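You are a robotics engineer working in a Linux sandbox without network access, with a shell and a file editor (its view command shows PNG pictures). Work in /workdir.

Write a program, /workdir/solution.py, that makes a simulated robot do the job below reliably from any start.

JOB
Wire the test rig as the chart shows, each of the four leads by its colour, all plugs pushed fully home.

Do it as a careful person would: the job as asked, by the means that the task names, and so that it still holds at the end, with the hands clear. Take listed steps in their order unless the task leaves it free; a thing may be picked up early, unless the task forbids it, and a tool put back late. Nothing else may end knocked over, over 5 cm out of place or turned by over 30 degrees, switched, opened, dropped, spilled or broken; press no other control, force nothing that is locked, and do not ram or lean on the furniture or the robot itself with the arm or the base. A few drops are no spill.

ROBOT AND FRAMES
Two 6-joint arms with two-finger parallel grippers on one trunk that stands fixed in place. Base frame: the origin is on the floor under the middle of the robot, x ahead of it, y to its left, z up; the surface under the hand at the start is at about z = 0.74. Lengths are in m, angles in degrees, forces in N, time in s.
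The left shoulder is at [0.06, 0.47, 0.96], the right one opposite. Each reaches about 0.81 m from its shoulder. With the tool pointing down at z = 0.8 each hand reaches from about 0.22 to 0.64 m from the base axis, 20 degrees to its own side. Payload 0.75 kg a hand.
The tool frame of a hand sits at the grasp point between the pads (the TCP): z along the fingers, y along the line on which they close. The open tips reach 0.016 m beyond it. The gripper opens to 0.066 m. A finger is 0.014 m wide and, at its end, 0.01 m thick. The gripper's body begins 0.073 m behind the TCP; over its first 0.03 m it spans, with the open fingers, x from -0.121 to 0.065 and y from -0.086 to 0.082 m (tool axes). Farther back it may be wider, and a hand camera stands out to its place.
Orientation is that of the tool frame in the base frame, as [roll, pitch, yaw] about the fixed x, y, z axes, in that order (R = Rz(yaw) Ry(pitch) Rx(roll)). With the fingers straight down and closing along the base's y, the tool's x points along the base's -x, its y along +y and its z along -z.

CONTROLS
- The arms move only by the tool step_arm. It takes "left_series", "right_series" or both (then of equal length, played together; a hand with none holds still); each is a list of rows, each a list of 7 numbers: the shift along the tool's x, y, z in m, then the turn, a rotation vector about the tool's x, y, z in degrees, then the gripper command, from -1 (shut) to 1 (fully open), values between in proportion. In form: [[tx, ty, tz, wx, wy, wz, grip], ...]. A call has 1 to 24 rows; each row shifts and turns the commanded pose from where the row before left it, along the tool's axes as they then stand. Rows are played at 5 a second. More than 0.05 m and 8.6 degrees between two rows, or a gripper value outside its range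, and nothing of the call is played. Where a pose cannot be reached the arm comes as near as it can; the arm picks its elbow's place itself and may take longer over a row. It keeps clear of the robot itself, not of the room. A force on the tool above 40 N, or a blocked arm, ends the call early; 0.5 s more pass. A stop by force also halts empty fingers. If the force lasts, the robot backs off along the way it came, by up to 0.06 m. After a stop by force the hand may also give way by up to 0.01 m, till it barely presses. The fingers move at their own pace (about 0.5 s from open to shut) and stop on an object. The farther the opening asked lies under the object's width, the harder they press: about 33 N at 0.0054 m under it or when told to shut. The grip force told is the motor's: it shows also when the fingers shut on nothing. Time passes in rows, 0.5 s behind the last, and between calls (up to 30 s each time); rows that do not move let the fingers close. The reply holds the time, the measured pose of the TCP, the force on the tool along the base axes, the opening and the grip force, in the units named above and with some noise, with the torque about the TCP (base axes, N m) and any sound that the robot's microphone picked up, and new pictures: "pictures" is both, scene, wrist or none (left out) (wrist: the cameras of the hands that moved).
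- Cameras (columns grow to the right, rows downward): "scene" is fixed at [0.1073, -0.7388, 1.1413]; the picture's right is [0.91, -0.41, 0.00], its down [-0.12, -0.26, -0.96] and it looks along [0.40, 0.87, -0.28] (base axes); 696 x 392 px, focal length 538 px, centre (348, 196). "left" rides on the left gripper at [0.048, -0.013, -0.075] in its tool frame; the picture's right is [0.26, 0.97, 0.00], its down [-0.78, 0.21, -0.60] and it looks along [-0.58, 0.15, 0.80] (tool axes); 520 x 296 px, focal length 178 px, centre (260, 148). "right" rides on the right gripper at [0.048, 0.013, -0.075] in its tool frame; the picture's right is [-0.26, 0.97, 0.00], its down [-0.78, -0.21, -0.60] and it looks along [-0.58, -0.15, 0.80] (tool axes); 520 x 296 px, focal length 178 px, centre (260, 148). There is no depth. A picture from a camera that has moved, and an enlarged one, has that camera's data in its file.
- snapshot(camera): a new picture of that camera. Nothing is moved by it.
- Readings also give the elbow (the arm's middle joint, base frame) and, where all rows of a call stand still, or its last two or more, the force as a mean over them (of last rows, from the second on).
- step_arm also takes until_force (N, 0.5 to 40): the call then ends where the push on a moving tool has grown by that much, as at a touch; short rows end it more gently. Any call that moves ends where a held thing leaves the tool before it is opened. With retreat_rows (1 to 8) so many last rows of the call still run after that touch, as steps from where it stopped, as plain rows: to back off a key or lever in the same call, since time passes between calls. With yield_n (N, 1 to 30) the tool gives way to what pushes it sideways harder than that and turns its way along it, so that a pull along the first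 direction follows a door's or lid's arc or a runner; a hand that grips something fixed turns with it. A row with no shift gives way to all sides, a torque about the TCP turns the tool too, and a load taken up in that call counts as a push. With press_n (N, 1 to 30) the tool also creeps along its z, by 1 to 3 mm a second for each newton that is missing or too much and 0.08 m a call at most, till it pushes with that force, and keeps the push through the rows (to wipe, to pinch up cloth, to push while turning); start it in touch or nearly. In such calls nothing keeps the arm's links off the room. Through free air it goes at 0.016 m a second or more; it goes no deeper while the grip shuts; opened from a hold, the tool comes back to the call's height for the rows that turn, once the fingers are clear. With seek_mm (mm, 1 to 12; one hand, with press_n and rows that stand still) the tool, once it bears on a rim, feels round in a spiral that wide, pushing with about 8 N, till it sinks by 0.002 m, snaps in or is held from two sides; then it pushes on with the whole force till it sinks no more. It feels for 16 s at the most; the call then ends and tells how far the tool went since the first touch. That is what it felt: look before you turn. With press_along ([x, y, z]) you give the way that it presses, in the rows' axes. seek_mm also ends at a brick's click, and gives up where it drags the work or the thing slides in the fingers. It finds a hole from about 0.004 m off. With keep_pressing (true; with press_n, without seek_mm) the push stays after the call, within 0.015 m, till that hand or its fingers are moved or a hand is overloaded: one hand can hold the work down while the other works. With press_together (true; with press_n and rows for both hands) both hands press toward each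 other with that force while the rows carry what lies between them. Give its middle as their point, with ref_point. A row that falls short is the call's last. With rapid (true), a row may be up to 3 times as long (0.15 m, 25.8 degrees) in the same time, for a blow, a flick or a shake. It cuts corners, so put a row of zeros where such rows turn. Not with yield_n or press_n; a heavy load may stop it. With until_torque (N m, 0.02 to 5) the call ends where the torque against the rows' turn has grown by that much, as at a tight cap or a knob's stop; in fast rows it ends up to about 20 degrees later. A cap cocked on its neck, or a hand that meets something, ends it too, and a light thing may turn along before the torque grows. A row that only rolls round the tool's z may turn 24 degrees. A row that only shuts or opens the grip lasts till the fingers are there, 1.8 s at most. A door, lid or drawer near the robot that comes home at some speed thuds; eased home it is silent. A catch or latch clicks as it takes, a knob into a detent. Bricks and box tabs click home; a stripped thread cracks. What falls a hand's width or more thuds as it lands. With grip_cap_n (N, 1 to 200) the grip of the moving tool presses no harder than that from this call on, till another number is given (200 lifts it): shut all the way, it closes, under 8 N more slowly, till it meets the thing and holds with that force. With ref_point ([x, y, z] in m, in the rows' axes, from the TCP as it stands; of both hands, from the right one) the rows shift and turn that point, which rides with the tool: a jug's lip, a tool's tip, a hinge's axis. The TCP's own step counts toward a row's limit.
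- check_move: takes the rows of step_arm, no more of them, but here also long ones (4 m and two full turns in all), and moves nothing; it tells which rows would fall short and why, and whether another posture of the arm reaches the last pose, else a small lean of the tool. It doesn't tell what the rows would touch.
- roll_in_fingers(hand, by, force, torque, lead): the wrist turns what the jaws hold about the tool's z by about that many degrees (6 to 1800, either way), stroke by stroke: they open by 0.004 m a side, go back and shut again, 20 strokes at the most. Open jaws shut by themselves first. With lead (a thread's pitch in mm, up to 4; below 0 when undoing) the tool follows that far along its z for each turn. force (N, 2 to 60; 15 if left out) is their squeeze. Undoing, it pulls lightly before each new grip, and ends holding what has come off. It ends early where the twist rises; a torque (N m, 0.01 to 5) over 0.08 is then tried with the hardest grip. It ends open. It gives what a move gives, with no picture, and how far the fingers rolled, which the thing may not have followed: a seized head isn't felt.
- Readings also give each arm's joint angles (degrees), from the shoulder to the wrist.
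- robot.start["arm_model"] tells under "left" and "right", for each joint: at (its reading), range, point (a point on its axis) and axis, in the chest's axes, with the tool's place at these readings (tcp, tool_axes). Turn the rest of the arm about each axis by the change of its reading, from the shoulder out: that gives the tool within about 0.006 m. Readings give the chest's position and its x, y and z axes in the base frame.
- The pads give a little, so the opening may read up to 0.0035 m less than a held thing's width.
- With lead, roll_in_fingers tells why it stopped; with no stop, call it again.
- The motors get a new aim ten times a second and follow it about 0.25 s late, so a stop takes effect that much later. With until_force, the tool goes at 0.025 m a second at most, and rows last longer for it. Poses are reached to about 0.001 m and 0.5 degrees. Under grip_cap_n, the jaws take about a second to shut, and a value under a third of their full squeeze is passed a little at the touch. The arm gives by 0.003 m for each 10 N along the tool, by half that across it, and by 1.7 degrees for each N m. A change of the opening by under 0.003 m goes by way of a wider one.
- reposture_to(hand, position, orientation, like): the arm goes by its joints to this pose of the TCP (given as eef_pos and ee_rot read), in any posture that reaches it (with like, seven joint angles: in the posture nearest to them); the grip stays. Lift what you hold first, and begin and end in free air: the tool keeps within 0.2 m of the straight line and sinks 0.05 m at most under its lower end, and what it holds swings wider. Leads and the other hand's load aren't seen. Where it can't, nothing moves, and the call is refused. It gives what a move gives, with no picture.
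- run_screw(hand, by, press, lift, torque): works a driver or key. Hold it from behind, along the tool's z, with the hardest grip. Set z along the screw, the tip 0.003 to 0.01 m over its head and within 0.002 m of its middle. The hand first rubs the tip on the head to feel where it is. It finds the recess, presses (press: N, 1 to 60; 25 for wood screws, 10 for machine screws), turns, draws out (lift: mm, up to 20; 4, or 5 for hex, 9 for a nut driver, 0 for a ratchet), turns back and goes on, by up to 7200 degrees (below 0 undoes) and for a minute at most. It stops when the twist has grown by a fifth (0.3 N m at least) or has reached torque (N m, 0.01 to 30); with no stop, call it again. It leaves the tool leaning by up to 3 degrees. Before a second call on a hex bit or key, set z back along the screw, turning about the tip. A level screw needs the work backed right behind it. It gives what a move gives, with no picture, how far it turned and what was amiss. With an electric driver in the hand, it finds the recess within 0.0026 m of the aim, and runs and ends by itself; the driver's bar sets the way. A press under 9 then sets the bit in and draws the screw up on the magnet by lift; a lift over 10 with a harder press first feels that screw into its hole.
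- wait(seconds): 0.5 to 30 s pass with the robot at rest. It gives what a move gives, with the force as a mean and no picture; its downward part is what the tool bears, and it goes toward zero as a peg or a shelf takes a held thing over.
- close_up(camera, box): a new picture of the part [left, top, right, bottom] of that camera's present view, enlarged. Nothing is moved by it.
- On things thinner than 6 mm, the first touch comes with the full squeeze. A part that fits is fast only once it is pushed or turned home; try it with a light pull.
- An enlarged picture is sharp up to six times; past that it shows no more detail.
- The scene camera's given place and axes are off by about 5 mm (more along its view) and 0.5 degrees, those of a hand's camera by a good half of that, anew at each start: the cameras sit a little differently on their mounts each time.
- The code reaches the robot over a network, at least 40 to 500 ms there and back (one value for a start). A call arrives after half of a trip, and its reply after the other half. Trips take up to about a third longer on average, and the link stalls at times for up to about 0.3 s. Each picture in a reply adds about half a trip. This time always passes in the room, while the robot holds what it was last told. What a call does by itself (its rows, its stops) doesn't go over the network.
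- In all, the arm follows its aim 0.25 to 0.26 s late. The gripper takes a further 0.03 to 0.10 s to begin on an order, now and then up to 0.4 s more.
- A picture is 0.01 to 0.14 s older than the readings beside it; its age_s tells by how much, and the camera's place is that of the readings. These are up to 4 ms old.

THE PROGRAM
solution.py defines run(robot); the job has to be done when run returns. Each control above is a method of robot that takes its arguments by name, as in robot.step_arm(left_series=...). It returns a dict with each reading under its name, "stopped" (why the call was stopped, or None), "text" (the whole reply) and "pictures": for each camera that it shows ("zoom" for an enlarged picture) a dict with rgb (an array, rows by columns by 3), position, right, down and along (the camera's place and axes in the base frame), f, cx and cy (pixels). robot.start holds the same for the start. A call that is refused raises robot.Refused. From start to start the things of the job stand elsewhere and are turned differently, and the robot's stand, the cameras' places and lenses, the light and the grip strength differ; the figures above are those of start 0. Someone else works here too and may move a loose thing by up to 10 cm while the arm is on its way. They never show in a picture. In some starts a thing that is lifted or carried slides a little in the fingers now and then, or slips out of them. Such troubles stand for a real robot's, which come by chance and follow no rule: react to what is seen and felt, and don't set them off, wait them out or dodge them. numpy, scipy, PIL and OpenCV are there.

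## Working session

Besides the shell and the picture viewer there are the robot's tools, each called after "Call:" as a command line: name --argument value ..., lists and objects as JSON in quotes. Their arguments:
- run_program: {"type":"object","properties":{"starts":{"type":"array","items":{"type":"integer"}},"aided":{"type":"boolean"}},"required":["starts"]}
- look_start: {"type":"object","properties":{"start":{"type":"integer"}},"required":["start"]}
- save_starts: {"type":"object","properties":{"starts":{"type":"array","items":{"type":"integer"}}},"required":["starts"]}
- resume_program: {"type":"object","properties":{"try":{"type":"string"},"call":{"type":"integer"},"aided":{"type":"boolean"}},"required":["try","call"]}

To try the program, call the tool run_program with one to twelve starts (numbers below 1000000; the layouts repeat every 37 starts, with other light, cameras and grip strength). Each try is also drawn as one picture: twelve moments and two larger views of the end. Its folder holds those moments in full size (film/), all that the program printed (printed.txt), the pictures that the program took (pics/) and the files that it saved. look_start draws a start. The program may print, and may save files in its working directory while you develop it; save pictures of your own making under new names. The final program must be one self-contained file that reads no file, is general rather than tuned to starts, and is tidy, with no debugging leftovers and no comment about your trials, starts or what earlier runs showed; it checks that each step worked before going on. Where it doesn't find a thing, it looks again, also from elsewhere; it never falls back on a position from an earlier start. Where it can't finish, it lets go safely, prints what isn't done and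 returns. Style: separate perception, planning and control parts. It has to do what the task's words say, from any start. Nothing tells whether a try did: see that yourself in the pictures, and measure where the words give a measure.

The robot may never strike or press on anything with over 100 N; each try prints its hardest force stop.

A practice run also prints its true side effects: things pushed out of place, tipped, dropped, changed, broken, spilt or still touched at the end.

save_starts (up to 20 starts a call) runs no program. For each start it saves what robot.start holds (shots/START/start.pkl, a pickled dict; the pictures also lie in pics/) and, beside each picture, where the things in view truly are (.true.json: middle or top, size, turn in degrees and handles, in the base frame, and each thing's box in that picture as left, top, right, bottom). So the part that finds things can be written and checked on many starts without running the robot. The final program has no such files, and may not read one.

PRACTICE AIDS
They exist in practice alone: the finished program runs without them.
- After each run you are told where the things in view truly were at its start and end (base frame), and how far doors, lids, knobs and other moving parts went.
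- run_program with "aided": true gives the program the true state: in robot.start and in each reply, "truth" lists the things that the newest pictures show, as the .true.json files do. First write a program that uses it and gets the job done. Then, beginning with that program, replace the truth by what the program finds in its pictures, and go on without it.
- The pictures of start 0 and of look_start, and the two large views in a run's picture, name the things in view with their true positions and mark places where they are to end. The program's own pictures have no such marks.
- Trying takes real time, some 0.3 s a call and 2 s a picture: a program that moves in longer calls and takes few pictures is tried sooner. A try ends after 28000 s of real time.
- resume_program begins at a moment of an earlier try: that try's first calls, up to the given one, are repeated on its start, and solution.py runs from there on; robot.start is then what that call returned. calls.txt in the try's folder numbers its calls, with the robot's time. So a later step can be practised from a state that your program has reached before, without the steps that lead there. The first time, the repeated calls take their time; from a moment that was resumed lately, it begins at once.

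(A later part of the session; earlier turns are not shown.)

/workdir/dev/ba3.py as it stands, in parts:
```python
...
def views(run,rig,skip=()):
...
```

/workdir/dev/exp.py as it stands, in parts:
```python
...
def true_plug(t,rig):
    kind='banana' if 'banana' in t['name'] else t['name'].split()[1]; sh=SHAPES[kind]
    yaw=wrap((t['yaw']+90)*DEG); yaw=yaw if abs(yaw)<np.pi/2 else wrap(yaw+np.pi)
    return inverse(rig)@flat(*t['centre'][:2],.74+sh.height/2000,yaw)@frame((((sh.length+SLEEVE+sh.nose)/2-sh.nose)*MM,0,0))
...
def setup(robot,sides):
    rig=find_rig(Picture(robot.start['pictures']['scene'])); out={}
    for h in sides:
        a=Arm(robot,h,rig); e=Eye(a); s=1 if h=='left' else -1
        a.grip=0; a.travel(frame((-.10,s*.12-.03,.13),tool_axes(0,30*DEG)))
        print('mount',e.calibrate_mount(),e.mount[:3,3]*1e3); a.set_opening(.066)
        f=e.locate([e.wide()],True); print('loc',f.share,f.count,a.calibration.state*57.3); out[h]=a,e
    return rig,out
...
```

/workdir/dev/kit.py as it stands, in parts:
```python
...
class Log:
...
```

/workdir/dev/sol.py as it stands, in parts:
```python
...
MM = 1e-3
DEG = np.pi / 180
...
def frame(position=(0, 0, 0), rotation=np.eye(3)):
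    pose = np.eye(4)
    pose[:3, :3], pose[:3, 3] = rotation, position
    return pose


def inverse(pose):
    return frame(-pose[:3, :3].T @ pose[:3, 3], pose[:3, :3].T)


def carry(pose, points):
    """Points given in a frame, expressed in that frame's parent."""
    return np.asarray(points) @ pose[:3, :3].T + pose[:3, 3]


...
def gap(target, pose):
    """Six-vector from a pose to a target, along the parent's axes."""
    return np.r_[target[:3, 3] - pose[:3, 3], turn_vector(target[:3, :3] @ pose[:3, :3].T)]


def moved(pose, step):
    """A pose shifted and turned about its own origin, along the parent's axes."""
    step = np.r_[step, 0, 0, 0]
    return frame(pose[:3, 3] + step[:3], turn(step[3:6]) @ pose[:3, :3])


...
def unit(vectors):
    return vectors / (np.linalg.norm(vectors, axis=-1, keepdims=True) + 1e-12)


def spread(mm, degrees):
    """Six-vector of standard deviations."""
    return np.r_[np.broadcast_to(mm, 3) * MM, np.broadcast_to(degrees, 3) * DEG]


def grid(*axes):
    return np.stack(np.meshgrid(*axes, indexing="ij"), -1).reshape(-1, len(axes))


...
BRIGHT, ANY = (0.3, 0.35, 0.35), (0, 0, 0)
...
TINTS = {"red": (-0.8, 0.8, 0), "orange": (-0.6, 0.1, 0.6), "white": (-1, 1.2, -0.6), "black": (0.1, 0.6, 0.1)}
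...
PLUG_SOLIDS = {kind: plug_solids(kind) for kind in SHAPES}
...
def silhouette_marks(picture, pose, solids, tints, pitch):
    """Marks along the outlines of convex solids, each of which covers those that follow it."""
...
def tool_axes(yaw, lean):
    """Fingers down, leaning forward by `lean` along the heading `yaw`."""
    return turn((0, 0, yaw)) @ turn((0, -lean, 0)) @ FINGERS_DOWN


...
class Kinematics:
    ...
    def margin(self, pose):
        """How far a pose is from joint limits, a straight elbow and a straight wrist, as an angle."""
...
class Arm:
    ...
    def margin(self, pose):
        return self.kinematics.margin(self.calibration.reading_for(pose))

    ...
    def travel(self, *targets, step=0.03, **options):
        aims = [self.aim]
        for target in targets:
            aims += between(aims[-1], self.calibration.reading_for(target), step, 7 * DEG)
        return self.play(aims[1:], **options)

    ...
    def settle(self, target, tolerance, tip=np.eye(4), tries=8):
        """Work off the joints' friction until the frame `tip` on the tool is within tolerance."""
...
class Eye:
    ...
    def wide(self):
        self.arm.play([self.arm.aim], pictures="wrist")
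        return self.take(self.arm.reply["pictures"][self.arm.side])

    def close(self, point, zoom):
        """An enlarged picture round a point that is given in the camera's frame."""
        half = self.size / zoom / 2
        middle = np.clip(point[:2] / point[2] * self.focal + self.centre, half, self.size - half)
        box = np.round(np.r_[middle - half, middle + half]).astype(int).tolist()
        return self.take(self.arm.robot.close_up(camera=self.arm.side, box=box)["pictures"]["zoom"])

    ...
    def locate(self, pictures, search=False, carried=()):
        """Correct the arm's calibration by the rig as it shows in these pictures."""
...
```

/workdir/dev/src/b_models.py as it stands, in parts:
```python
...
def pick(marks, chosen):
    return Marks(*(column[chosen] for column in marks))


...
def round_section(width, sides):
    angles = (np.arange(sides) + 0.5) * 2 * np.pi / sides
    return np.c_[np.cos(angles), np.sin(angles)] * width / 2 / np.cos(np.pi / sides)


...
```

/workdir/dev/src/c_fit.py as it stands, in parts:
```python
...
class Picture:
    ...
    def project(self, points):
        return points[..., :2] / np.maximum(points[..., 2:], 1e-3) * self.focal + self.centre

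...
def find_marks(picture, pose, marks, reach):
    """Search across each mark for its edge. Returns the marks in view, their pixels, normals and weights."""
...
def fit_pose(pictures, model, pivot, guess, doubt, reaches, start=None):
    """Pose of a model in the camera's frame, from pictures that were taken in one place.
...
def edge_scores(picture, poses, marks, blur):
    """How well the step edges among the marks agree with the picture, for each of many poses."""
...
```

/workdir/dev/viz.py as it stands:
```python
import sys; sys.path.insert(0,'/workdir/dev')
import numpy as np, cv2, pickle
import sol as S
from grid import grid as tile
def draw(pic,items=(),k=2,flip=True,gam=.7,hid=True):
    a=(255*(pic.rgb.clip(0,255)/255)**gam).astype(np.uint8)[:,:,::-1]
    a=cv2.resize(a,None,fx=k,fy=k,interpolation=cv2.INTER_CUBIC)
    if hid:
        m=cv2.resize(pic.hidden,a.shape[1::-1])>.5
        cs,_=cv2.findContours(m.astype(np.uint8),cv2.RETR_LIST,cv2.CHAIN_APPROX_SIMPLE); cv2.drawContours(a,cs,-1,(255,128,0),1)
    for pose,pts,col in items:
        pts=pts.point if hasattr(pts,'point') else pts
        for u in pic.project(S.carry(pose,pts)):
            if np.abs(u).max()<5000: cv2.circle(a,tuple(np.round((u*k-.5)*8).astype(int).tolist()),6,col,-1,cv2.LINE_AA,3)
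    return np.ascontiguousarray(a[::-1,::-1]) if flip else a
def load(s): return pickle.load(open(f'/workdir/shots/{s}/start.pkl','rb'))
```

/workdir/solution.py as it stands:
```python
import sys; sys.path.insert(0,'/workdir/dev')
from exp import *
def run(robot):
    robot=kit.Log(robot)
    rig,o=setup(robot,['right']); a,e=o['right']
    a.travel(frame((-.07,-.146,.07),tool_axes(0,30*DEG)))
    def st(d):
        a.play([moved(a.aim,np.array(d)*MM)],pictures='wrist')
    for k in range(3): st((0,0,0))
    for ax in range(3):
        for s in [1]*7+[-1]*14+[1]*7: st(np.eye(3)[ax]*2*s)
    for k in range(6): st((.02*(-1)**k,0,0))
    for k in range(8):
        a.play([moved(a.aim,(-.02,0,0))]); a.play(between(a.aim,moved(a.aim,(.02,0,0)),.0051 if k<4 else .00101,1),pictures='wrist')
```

View /workdir/start0/pics/000_scene.png

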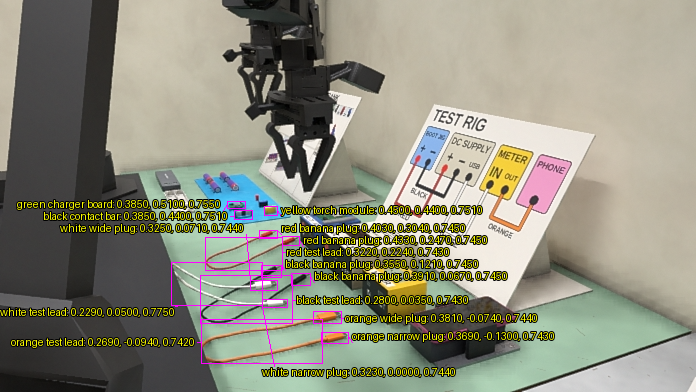

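View /workdir/view/g.png

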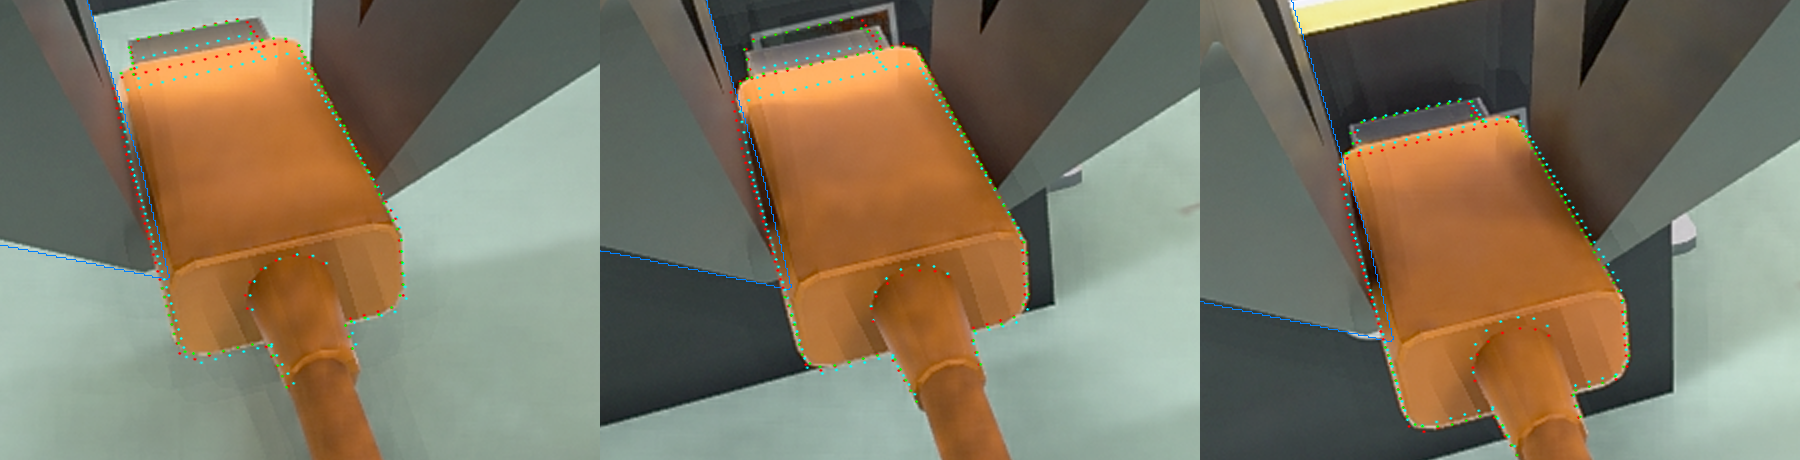

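```bash
cd /workdir; python -c "
import json,glob
f=sorted(glob.glob('shots/0/pics/*scene*.true.json'))[0]
d=json.load(open(f)); d=d['things'] if isinstance(d,dict) else d
for t in d:
    if 'plug' in t['name'] or 'socket' in t['name'].lower() or 'USB' in t['name']: print(t)
"; cat runs/007_start0/solution.py; cat runs/008_start0/solution.py; cat runs/008_start0/printed.txt
```

```text
{'name': 'red banana plug', 'centre': [0.403, 0.304, 0.745], 'size': [0.01, 0.01, 0.051], 'yaw': -62.0, 'tilt': 90, 'foot_top_z': [0.74, 0.75], 'box': [259, 230, 277, 238]}
{'name': 'red banana plug', 'centre': [0.433, 0.247, 0.745], 'size': [0.01, 0.01, 0.051], 'yaw': -62.0, 'tilt': 90, 'foot_top_z': [0.74, 0.75], 'box': [282, 236, 299, 245]}
{'name': 'black banana plug', 'centre': [0.355, 0.121, 0.745], 'size': [0.01, 0.01, 0.051], 'yaw': -58.0, 'tilt': 90, 'foot_top_z': [0.74, 0.75], 'box': [261, 265, 281, 277]}
{'name': 'black banana plug', 'centre': [0.391, 0.067, 0.745], 'size': [0.01, 0.01, 0.051], 'yaw': -57.0, 'tilt': 90, 'foot_top_z': [0.74, 0.75], 'box': [291, 273, 310, 285]}
{'name': 'white wide plug', 'centre': [0.325, 0.071, 0.744], 'size': [0.016, 0.008, 0.043], 'yaw': -98.0, 'tilt': 90, 'foot_top_z': [0.74, 0.748], 'box': [250, 280, 277, 290]}
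{'name': 'white narrow plug', 'centre': [0.323, 0.0, 0.744], 'size': [0.012, 0.007, 0.038], 'yaw': -101.0, 'tilt': 87, 'foot_top_z': [0.74, 0.749], 'box': [262, 299, 287, 307]}
{'name': 'orange wide plug', 'centre': [0.381, -0.074, 0.744], 'size': [0.016, 0.008, 0.043], 'yaw': -91.0, 'tilt': 90, 'foot_top_z': [0.74, 0.748], 'box': [313, 311, 341, 323]}
{'name': 'orange narrow plug', 'centre': [0.369, -0.13, 0.743], 'size': [0.012, 0.007, 0.038], 'yaw': -90.0, 'tilt': 90, 'foot_top_z': [0.74, 0.747], 'box': [321, 332, 348, 343]}
import sys; sys.path.insert(0,'/workdir/dev')
from exp import *
def run(robot):
    robot=kit.Log(robot); tr=robot.start['truth']; tr=tr['things'] if isinstance(tr,dict) else tr
    rig,o=setup(robot,['right']); a,e=o['right']
    P=true_plug([t for t in tr if t['name']=='orange wide plug'][0],rig)
    held=pick_up(a,e,P,'wide','orange',30*DEG); name='METER OUT'
    tip=align(a,e,held,name,.008); held=in_hand(a,e,held,'wide','orange'); tip=align(a,e,held,name,.003,1)
    d=(a.pose[:3,:3].T@[1,0,0]).tolist()
    a.play([a.aim]*3,press_n=15,press_along=d,seek_mm=4); say(a.reply); print(gap(a.pose@tip,socket_pose(name))*U)
    e.wide(); in_hand(a,e,held,'wide','orange'); say(a.reply)
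    a.set_opening(.03); print(gap(a.pose@tip,socket_pose(name))*U); a.play([moved(a.aim,(-.01,0,.02))]); e.wide(); e.close(carry(inverse(e.pose)@socket_pose(name),(-.01,0,0)),3)
    a.travel(moved(a.pose,(-.05,0,.08))); e.wide(); robot.snapshot(camera='scene')
import sys; sys.path.insert(0,'/workdir/dev')
from exp import *
def run(robot):
    robot=kit.Log(kit.Replay(robot,'007',80)); tr=robot.start['truth']; tr=tr['things'] if isinstance(tr,dict) else tr
    rig,o=setup(robot,['right']); a,e=o['right']
    P=true_plug([t for t in tr if t['name']=='orange wide plug'][0],rig)
    held=pick_up(a,e,P,'wide','orange',30*DEG); name='METER OUT'
    tip=align(a,e,held,name,.008); held=in_hand(a,e,held,'wide','orange'); tip=align(a,e,held,name,.003,1)
    print('N',robot.n,gap(a.aim,a.reading)*U)
    for k in range(16):
        a.play([moved(a.aim,(.002,0,0))]); print(k,gap(a.pose@tip,socket_pose(name))*U,gap(a.aim,a.reading)*U,a.reply['right_contact_force'],a.reply['stopped'])
        if k%3==2: e.close(carry(inverse(e.mount)@tip,(-.012,0,0)),3.5)
mount True [ 47.4  12.4 -77.3]
loc 0.9655172413793104 560 [ 0.5  0.2  0.1 -0.9 -3.2  1.6 -0.8 -0.2 -0.1 -0.1 -0.  -0.  -0.   0.4 -0.6  0. ]
loc 0.9333333333333333 196
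plug 0.8865979381443299 [-4.2  5.6 -2.6 -0.3 -0.2  0.9]
 down [-0.4 -0.3 10.7  0.3 -0.1 -0.1] -0.0052 [-2.7, -2.8, 3.0]
 down [ 1.   0.5  7.4  0.3 -0.1 -0.2] -0.0049 [-2.6, -2.9, 2.7]
 down [ 0.5  0.2  4.6  0.2 -0.1  0.1] -0.0051 [-2.2, -3.8, 2.2]
 down [-0.5 -0.3  1.6  0.2 -0.1  0.1] -0.0052 [-1.9, -3.1, 2.4]
 down [-1.4  0.4 -2.1  0.2 -0.1  0.1] -0.0045 [-2.1, -3.6, 2.6]
 down [-0.6  1.3 -2.8  0.4  0.   0. ] -0.0068 [-4.1, -5.0, 5.2]
 down [-0.5  1.7 -2.9  0.3 -0.1 -0.1] -0.0097 [-7.0, -8.0, 10.2]
shut 0.0153 33.4 [ 1.7  1.5 -3.   0.5 -0.2  0.1]
held 0.6666666666666666 28 [ 0.9  1.1  0.4  0.5 -0.3 -0.2] [-5.8 -0.5 18.3] 0.0153
align True 0.81 287 [-7.   1.8  1.   0.1 -0.   0.5]
align False 0.8 282 [-7.4 -1.2  0.2 -0.1  0.   0.1]
   [-9.5 -0.2 -0.   0.   0.2 -0.1]
held 0.5116279069767442 22 [ 1.  -2.1 -1.3  0.2 -4.8  0.1] [-5.9 -2.5 19.8] 0.0152
align False 0.78 275 [-1.3 -2.1 -1.  -0.2 -0.3 -0.5]
   [-3.3 -0.4 -0.1 -0.2  0.  -0.3]
N 80 [ 3.7 -1.9  5.3  0.8 -0.5  0.2]
0 [-1.5 -3.6 -3.5  0.2  0.1 -0.1] [ 3.9  1.5  8.7  0.5 -0.6 -0. ] [0.0, 0.3, -1.4] None
1 [ 1.  -5.3 -4.4  0.1  0.1 -0.1] [ 3.5  3.2  9.7  0.6 -0.6 -0. ] [-1.9, -0.7, -1.0] None
2 [ 1.1 -4.3 -2.1  0.5 -0.1  0.1] [ 5.4  2.3  7.5  0.2 -0.4 -0.2] [-2.6, -2.2, -1.0] None
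3 [ 3.7 -3.8 -1.   0.5 -0.  -0. ] [ 4.9  1.8  6.4  0.2 -0.5 -0.1] [-3.9, -2.2, -0.8] None
4 [ 2.8 -4.2 -0.9  0.5  0.2 -0. ] [ 7.7  2.1  6.2  0.2 -0.7 -0.1] [-6.8, -4.0, -1.3] None
5 [ 2.9 -4.2 -0.4  0.4  0.3 -0.2] [ 9.6  2.   5.7  0.2 -0.8  0.1] [-9.8, -6.8, -1.6] None
6 [ 2.6 -3.4 -0.1  0.4  0.5 -0.1] [11.9  1.2  5.3  0.2 -1.   0. ] [-12.5, -7.6, 1.0] None
7 [ 2.8 -3.4 -0.1  0.3  0.8 -0.3] [13.7  1.1  5.2  0.3 -1.4  0.2] [-16.4, -11.1, 1.4] None
8 [ 2.9 -3.3 -0.2  0.2  0.9 -0.4] [15.6  0.9  5.2  0.4 -1.5  0.3] [-19.7, -13.3, 2.9] None
9 [ 3.  -3.2 -0.6  0.2  1.  -0.4] [17.5  0.8  5.6  0.4 -1.6  0.3] [-22.2, -15.0, 4.3] None
10 [ 3.8 -2.6  0.3  0.1  1.4 -0.4] [18.7  0.1  4.6  0.5 -2.   0.2] [-23.5, -16.3, 4.7] None
11 [ 3.9 -2.5  0.1  0.   1.5 -0.6] [20.6 -0.1  4.8  0.6 -2.1  0.5] [-28.7, -18.5, 6.7] None
12 [ 3.7 -2.5 -1.1 -0.3  1.7 -0.6] [22.8 -0.2  5.9  0.9 -2.3  0.5] [-31.1, -21.1, 8.3] None
13 [ 1.9 -3.2 -2.5 -0.4  2.1 -1. ] [0. 0. 0. 0. 0. 0.] [-0.7, 0.1, 0.8] stopped in row 1 (right hand): the force on the tool passed its limit at 40 N (the readings are from after the stop); the commanded pose is now the measured one
14 [ 1.9 -3.2 -2.6 -0.4  2.1 -1. ] [2.  0.  0.1 0.  0.  0. ] [-4.8, -3.0, 0.4] None
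15 [ 1.9 -3.1 -2.6 -0.4  2.1 -0.9] [ 4.   0.   0.1  0.   0.  -0.1] [-7.0, -4.7, 0.4] None
```

```bash
cd /workdir; cat > solution.py <<'EOF'
import sys; sys.path.insert(0,'/workdir/dev')
from exp import *
import pickle
def run(robot):
    robot=kit.Log(robot); tr=robot.start['truth']; tr=tr['things'] if isinstance(tr,dict) else tr
    rig,o=setup(robot,['right']); a,e=o['right']; out=[]
    for nm in ['orange narrow plug','orange wide plug','black banana plug']:
        t=[t for t in tr if t['name']==nm][-1]; P=true_plug(t,rig); c=carry(P,(-.01,0,0))
        for yaw,lean,d in [(0,0,(-.01,0,.125)),(0,30,(-.08,0,.09)),(55,35,(-.06,-.085,.075))]:
            R=tool_axes(yaw*DEG,lean*DEG); G=frame(c+d-R@e.mount[:3,3],R)
            print(nm,G[:3,3]*1e3,a.margin(G)/DEG)
            if a.margin(G)<0: continue
            a.travel(moved(G,(0,0,.05)),G); ok=a.settle(G,spread(1,1)); print(ok,gap(a.pose,G)*U,robot.n)
            w=e.wide(); f=e.locate([w]); print(f.share,f.count)
            z=e.close(carry(inverse(e.pose),c),3.5); out.append((nm,P,e.pose,z))
            a.travel(moved(G,(0,0,.05)))
    pickle.dump(out,open('views.pkl','wb'))
EOF
```

```text
(no output)
```

Call:
run_program --starts '[0]' --aided true

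```text
start 0: the program ran to its end; ended at 61 s after 50 calls; force stops 0; side effects: none; picture: runs/010_start0/film.png
truly, at the start (base frame, m): red test lead middle [0.322, 0.224, 0.743]; red banana plug middle [0.403, 0.304, 0.745], turned -62.0 degrees; red banana plug middle [0.433, 0.247, 0.745], turned -62.0 degrees; black test lead middle [0.28, 0.035, 0.743]; black banana plug middle [0.355, 0.121, 0.745], turned -58.0 degrees; black banana plug middle [0.391, 0.067, 0.745], turned -57.0 degrees; white test lead middle [0.229, 0.05, 0.775]; white wide plug middle [0.325, 0.071, 0.744], turned -98.0 degrees; white narrow plug middle [0.323, 0.0, 0.744], turned -101.0 degrees; orange test lead middle [0.269, -0.094, 0.742]; orange wide plug middle [0.381, -0.074, 0.744], turned -91.0 degrees; orange narrow plug middle [0.369, -0.13, 0.743], turned -90.0 degrees; black contact bar middle [0.385, 0.44, 0.751], turned -90.0 degrees; yellow torch module middle [0.45, 0.44, 0.751], turned -90.0 degrees; small mid-frame middle [0.371, -0.436, 0.754], turned -90.0 degrees; green charger board middle [0.385, 0.51, 0.755], turned -90.0 degrees
truly, at the end (base frame, m): red test lead middle [0.322, 0.224, 0.743]; red banana plug middle [0.403, 0.304, 0.745], turned -62.0 degrees; red banana plug middle [0.433, 0.247, 0.745], turned -62.0 degrees; black test lead middle [0.28, 0.035, 0.743]; black banana plug middle [0.355, 0.121, 0.745], turned -58.0 degrees; black banana plug middle [0.391, 0.067, 0.745], turned -57.0 degrees; white test lead middle [0.23, 0.051, 0.775]; white wide plug middle [0.327, 0.071, 0.744], turned -98.0 degrees; white narrow plug middle [0.324, 0.001, 0.744], turned -102.0 degrees; orange test lead middle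 [0.269, -0.094, 0.742]; orange wide plug middle [0.381, -0.074, 0.744], turned -91.0 degrees; orange narrow plug middle [0.369, -0.13, 0.743], turned -90.0 degrees; wiring chart middle [0.717, 0.034, 0.873], turned -89.0 degrees; black contact bar middle [0.385, 0.44, 0.751], turned -90.0 degrees; yellow torch module middle [0.45, 0.44, 0.751], turned -90.0 degrees; green charger board middle [0.385, 0.51, 0.755], turned -90.0 degrees
mount True [ 47.3  12.4 -77.2]
loc 0.97 582 [ 0.5  0.3  0.1 -1.2 -3.3  1.5 -0.8 -0.2 -0.1 -0.1 -0.  -0.  -0.   0.4 -0.7  0. ]
orange narrow plug [ -41.6 -210.4   51. ] 30.33706688841874
True [ 0.6  0.   0.1 -0.1 -0.1 -0.4] 8
0.6352941176470588 54
orange narrow plug [ -79.4 -210.4   50. ] 24.594051875798502
True [-0.5 -0.7 -0.3 -0.3 -0.  -0.4] 16
0.8280254777070064 130
orange narrow plug [ -81.1 -222.1   42.1] -1.4752827358420524
orange wide plug [ -29.5 -154.5   51.8] 21.934709093843747
False [-0.1  0.1 -2.7  0.2  0.2  0. ] 28
0.9939024390243902 163
orange wide plug [ -67.3 -154.5   50.8] 30.81122198873641
True [ 0.3 -0.6  0.4  0.1  0.   0. ] 34
1.0 187
orange wide plug [ -69.  -166.2   42.9] -3.9956830905871525
black banana plug [-20.7 -13.3  52.8] -57.29577951308232
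black banana plug [-58.4 -13.3  51.8] 8.595891365922828
True [ 0.1  0.7 -0.1  0.2  0.1 -0.3] 41
0.9243986254295533 269
black banana plug [-60.2 -24.9  43.9] 9.686921428033997
True [-0.5  0.9  0.7  0.1 -0.2  0.3] 47
0.8836104513064132 372
```

```bash
cd /workdir; cat > dev/t1.py <<'EOF'
import sys; sys.path.insert(0,'/workdir/dev')
from viz import *; from sol import *
V=pickle.load(open('/workdir/runs/010_start0/views.pkl','rb')); ims=[]
for nm,P,C,z in V:
    kind='banana' if 'banana' in nm else nm.split()[1]
    g=inverse(C)@P; col=nm.split()[0]
    m=lambda p,pose: silhouette_marks(p,pose,PLUG_SOLIDS[kind][:1],[TINTS[col]],1.0)
    f=fit_pose([z],m,g,g,spread((3,3,.3),(.2,.2,3)),(.04,.02,.01,.005)); print(nm,gap(C@f.pose,P)*1e3,f.share)
    ims.append(draw(z,[(f.pose,np.concatenate(PLUG_SOLIDS[kind]),(0,0,255))],k=2,gam=.5 if kind=='banana' else 1))
tile(ims,2,'/workdir/view/g.png')
EOF
python dev/t1.py; cat dev/grid.py
```

```text
orange narrow plug [-6.89501524e-01  1.02097534e-01 -1.82521145e-01 -5.13454549e-03
 -8.77763547e-02 -5.35176397e+00] 0.5072463768115942
orange narrow plug [ -0.46331977   2.69517973  -0.16236285   0.12782976  -0.06633997
 -22.27395097] 0.275
orange wide plug [ 4.91806205e-03 -4.41128829e-01 -1.64031016e-01  1.52875860e-04
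 -1.40183655e-05  5.77874066e-02] 0.013888888888888888
orange wide plug [-0.62939111 -0.61316254 -0.15629665 -0.00467134 -0.01818715  2.45163038] 0.09375
black banana plug [ 0.48081372 -1.04312557 -0.1411926  -0.00551039  0.00913844  5.20536287] 0.022727272727272728
black banana plug [ 0.87041513 -1.16135429 -0.22080203  0.0134075  -0.02308393  9.58933815] 0.2159090909090909
import sys,cv2,numpy as np
def grid(ims,cols,out,labels=None):
    h=max(i.shape[0] for i in ims); w=max(i.shape[1] for i in ims)
    o=np.zeros((h*((len(ims)+cols-1)//cols),w*cols,3),np.uint8)
    for k,i in enumerate(ims):
        if i.ndim==2: i=np.dstack([i]*3)
        i=np.ascontiguousarray(i)
        if labels: cv2.putText(i,str(labels[k]),(4,16),0,0.5,(255,0,255),1,cv2.LINE_AA)
        o[k//cols*h:k//cols*h+i.shape[0],k%cols*w:k%cols*w+i.shape[1]]=i
    cv2.imwrite(out,o)
if __name__=='__main__':
    grid([cv2.imread(f) for f in sys.argv[2:]],int(sys.argv[1]),'/workdir/view/g.png',[f.split('/')[-1] for f in sys.argv[2:]])
```

View /workdir/view/g.png

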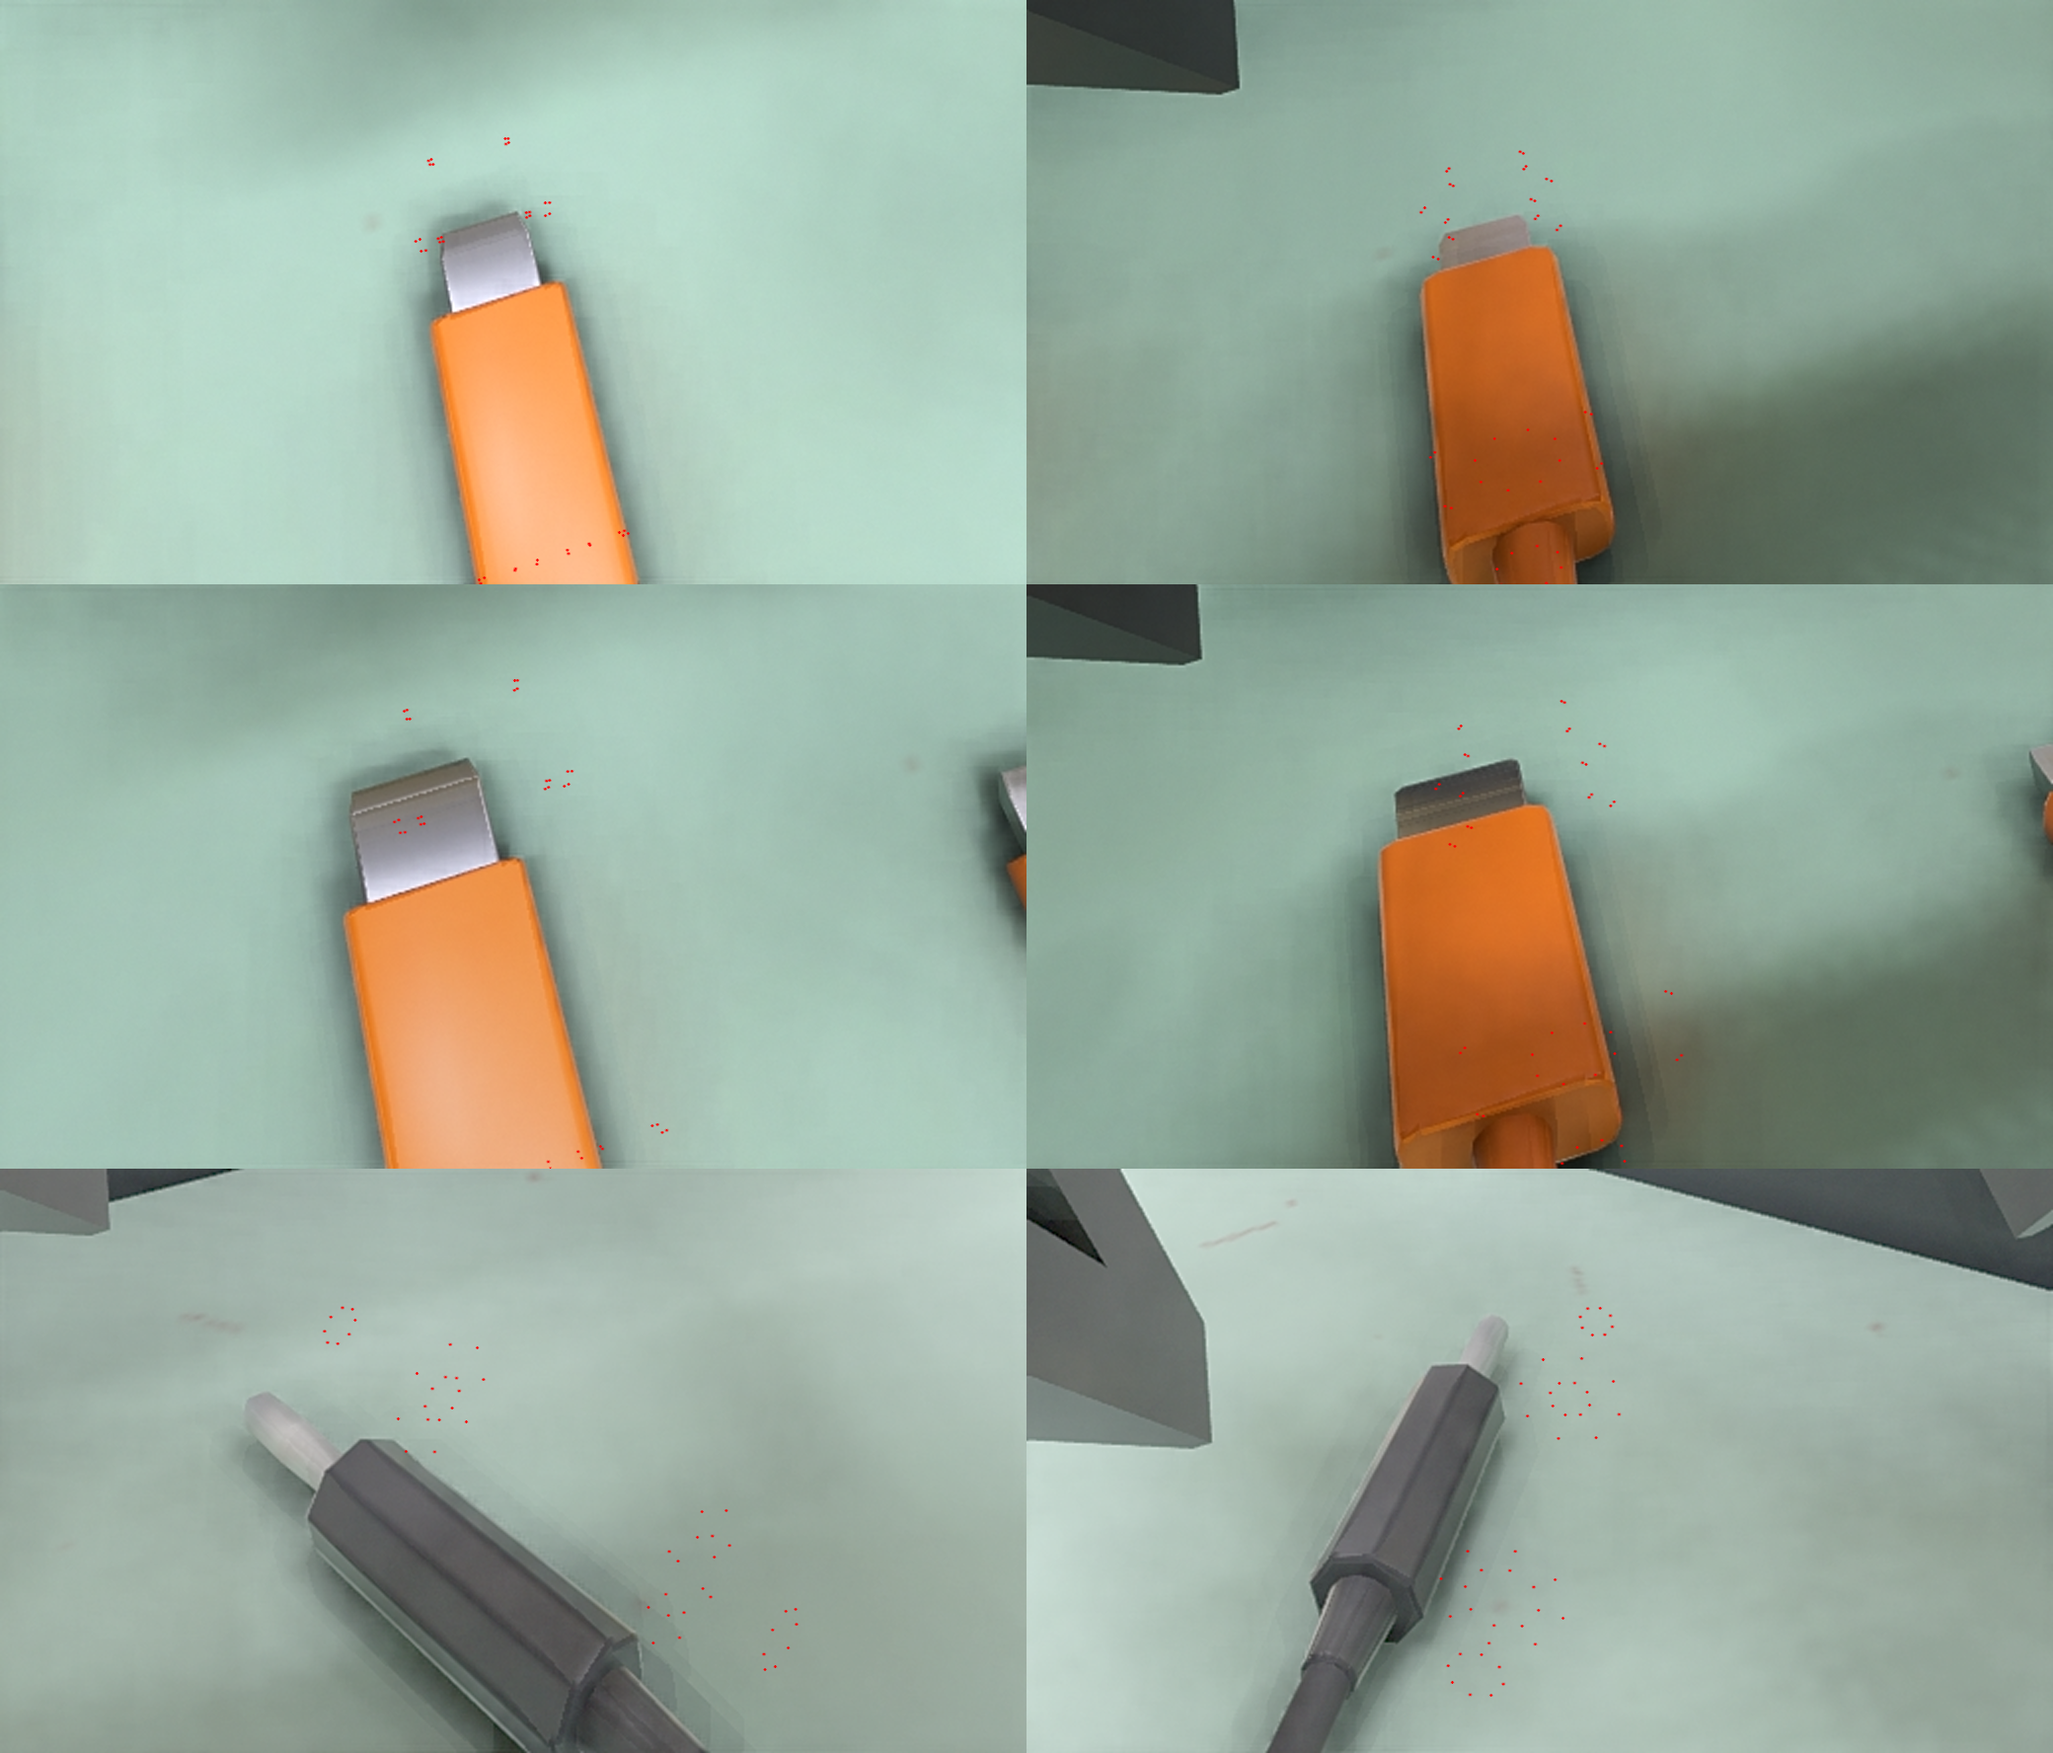

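```bash
cd /workdir; cat > dev/t1.py <<'EOF'
import sys; sys.path.insert(0,'/workdir/dev')
from viz import *; from sol import *
from scipy.optimize import least_squares
np.set_printoptions(precision=2,suppress=True,linewidth=190)
V=pickle.load(open('/workdir/runs/010_start0/views.pkl','rb')); ims=[]
def rsec(w,h,r):
    a=np.linspace(0,np.pi/2,4)
    return [(sy*(w/2-r+r*np.cos(t)),sz*(h/2-r+r*np.sin(t))) for sy in(-1,1) for sz in(-1,1) for t in a]
def loft(*secs): return np.array([(x,y,z) for x,s in secs for y,z in s])*MM
def solids(kind,p):
    L,W,H,r,N,nw,nh,c,cd,s0,s1=p
    if kind=='banana':
        body=loft((-L,round_section(W,8)),(0,round_section(W,8))); nose=loft((0,round_section(nw,8)),(N-c,round_section(nw,8)),(N,round_section(nw-2*cd,8)))
    else:
        body=loft((-L,rsec(W-.8,H-.8,r-.4)),(-L+.4,rsec(W,H,r)),(-.4,rsec(W,H,r)),(0,rsec(W-.8,H-.8,r-.4))); nose=loft((0,rsec(nw,nh,.05)),(N-c,rsec(nw,nh,.05)),(N,rsec(nw-2*cd,nh-2*cd,.05)))
    return [body,nose,loft((-L,round_section(s0,12)),(-L-8,round_section(s1,12)))]
def sd(poly,pts):
    s=np.roll(poly,-1,0)-poly; n=unit(s[:,::-1]*(1,-1)); n*=np.sign(((poly-poly.mean(0))*n).sum(1))[:,None]
    return ((pts[:,None]-poly)*n).sum(-1).max(1)
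for k,(kind,p0) in enumerate([('narrow',[24,12,6.5,2,6.5,8.3,2.5,1.5,.5,6,5]),('wide',[26,16,8,2.4,9,12,4.5,1.5,.5,6,5]),('banana',[28,10,10,0,15,4,4,1.5,.7,7,5])]):
    vs=V[2*k:2*k+2]; p=np.array(p0,float); col=vs[0][0].split()[0]; Ps=[]
    for nm,P,C,z in vs:
        mk=silhouette_marks(z,inverse(C)@P,solids(kind,p)[:1],[TINTS[col]],1.0)
        poses=np.array([inverse(C)@moved(P,(x,y,0)) for x,y in grid(*[np.arange(-20,20,.7)*MM]*2)])
        Ps.append(C@poses[edge_scores(z,poses,mk,2.5).argmax()])
    q=np.zeros(8)
    def pose(i,q): return inverse(vs[i][2])@moved(Ps[i],(q[4*i]*MM,q[4*i+1]*MM,q[4*i+2]*MM,0,0,q[4*i+3]*DEG))
    for reach in (10,8,6,4,3,3):
        obs=[]
        for i,(nm,P,C,z) in enumerate(vs):
            S_=solids(kind,p)
            for j in range(3):
                mk=silhouette_marks(z,pose(i,q),[S_[j]],[TINTS[col] if j!=1 else ANY],.6)
                px=z.project(carry(pose(i,q),mk.point)); free=np.ones(len(px),bool)
                for o in range(3):
                    if o!=j: free&=sd(cv2.convexHull(z.project(carry(pose(i,q),S_[o])).astype('f4'))[:,0],px)>2
                if j==2: free&=np.abs(mk.along[:,0])>.9
                if free.sum()<2: continue
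                m,t,n,w=find_marks(z,pose(i,q),pick(mk,free),reach)
                obs.append((i,j,t[w>.3]))
        def res(x):
            S_=solids(kind,x[:11]); r=[]
            for i,j,t in obs:
                z=vs[i][3]; r.append(sd(cv2.convexHull(z.project(carry(pose(i,x[11:]),S_[j])).astype('f4'))[:,0].astype(float),t))
            return np.concatenate(r+[(x[:11]-p0)/2,x[[13,17]]/.2])
        s=least_squares(res,np.r_[p,q],loss='soft_l1',f_scale=.7,diff_step=None,jac=lambda x:np.array([(res(x+.02*e)-res(x-.02*e))/.04 for e in np.eye(19)]).T); p,q=s.x[:11],s.x[11:]
    print(kind,p,q,np.median(np.abs(s.fun)),[(np.linalg.inv(vs[i][2]@pose(i,q))[:3,3]*1e3) for i in(0,1)])
    for i in (0,1):
        z=vs[i][3]; mk=silhouette_marks(z,pose(i,q),solids(kind,p),[ANY]*3,.7)
        ims.append(draw(z,[(pose(i,q),mk,(0,0,255))],k=2,gam=.5 if kind=='banana' else 1)[:,200:800])
tile(ims,3,'/workdir/view/g.png')
EOF
python dev/t1.py
```

```text
narrow [23.41 11.89  6.1   2.55  7.3   7.82  3.43  2.15  1.69  5.25  4.74] [-0.36  0.85  0.04  0.28 -0.47  1.18 -0.06  1.14] 0.2176166644733224 [array([ 75.68, 195.82,  -4.1 ]), array([ 80.37, 191.7 ,  -3.52])]
wide [25.67 15.79  8.26  2.6   8.67 11.58  4.67  1.35  0.66  6.    5.  ] [-0.29  1.03  0.01  0.89 -0.57  1.09 -0.01  1.57] 0.1770504279819356 [array([ 61.11, 136.05,  -4.48]), array([ 63.88, 135.42,  -4.09])]
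banana [27.52  9.31 10.    0.   13.84  0.12  4.    1.5  -1.91  4.78  5.87] [ 0.92 -0.63 -0.16 -0.5  -4.91 -9.49  9.22  0.67] 0.23649527806341375 [array([ 41.  , -40.32,  -4.31]), array([ 49.75, -34.67, -13.47])]
```

View /workdir/view/g.png

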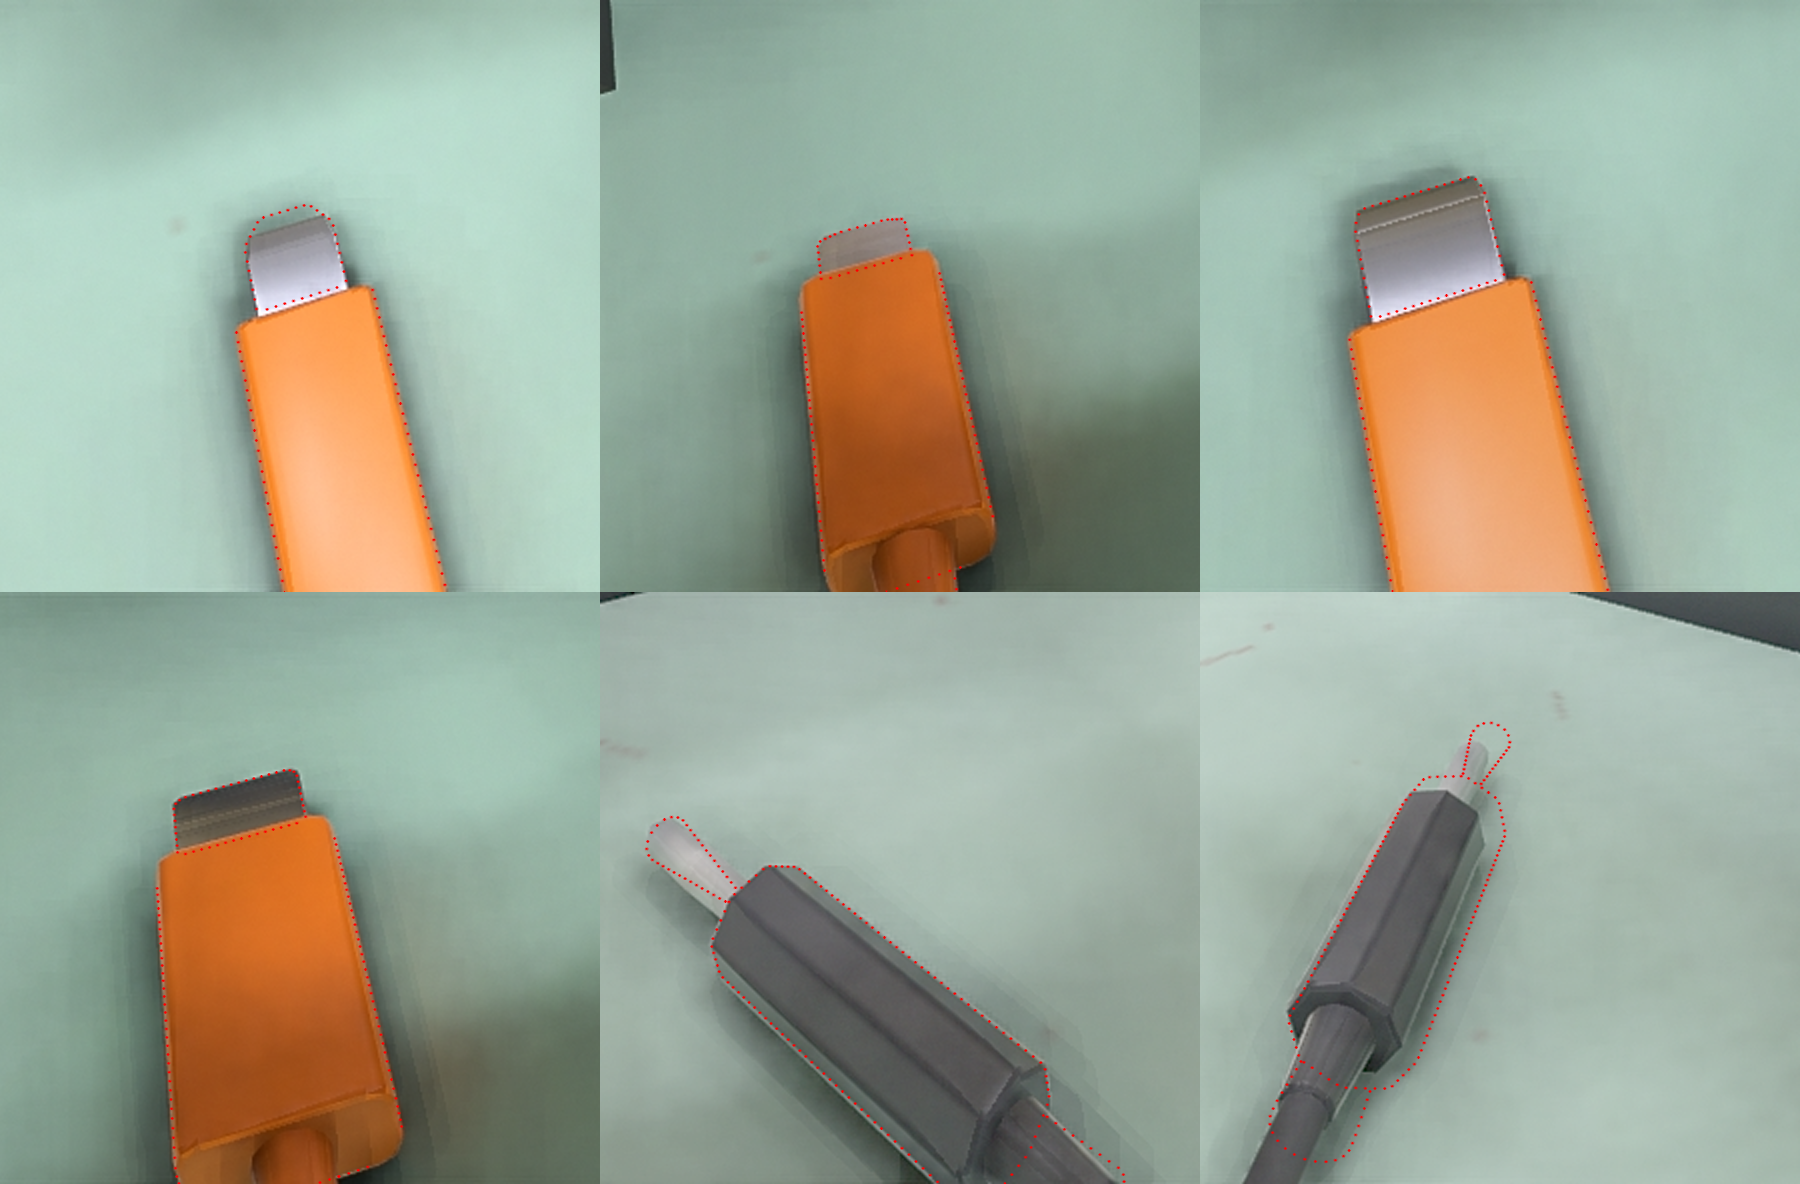

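```bash
cd /workdir; python - <<'EOF'
s=open('dev/t1.py').read()
s=s.replace("    vs=V[2*k:2*k+2];","    if k<2: continue\n    vs=V[2*k:2*k+2];")
s=s.replace("[28,10,10,0,15,4,4,1.5,.7,7,5]","[28,9.6,10,0,14,4,4,1.5,.7,6.5,5]")
s=s.replace("    q=np.zeros(8)","    Ps[1]=moved(Ps[0],(0,0,0)); q=np.zeros(8)")
s=s.replace("(x[:11]-p0)/2,x[[13,17]]/.2","(x[:11]-p0)/2,(x[[5,7,8]]-np.array(p0)[[5,7,8]])*10,x[[13,17]]/.2,x[[13,17]]/.2,x[[13,17]]/.2")
s=s.replace("[TINTS[col] if j!=1 else ANY]","[TINTS[col] if j!=1 else (-.5,1,-.5)]").replace("[:,200:800]","")
s=s.replace("tile(ims,3","tile(ims,2")
open('dev/t2.py','w').write(s)
EOF
python dev/t2.py
```

```text
banana [27.91  9.19 10.    0.   15.2   3.59  4.    1.5   0.7   5.25  4.25] [ 0.96 -0.48 -0.02 -0.36  0.73 -0.1   0.02 -0.05] 0.45978911294225955 [array([ 40.8 , -40.52,  -4.44]), array([ 39.9 , -40.95,  -4.39])]
```

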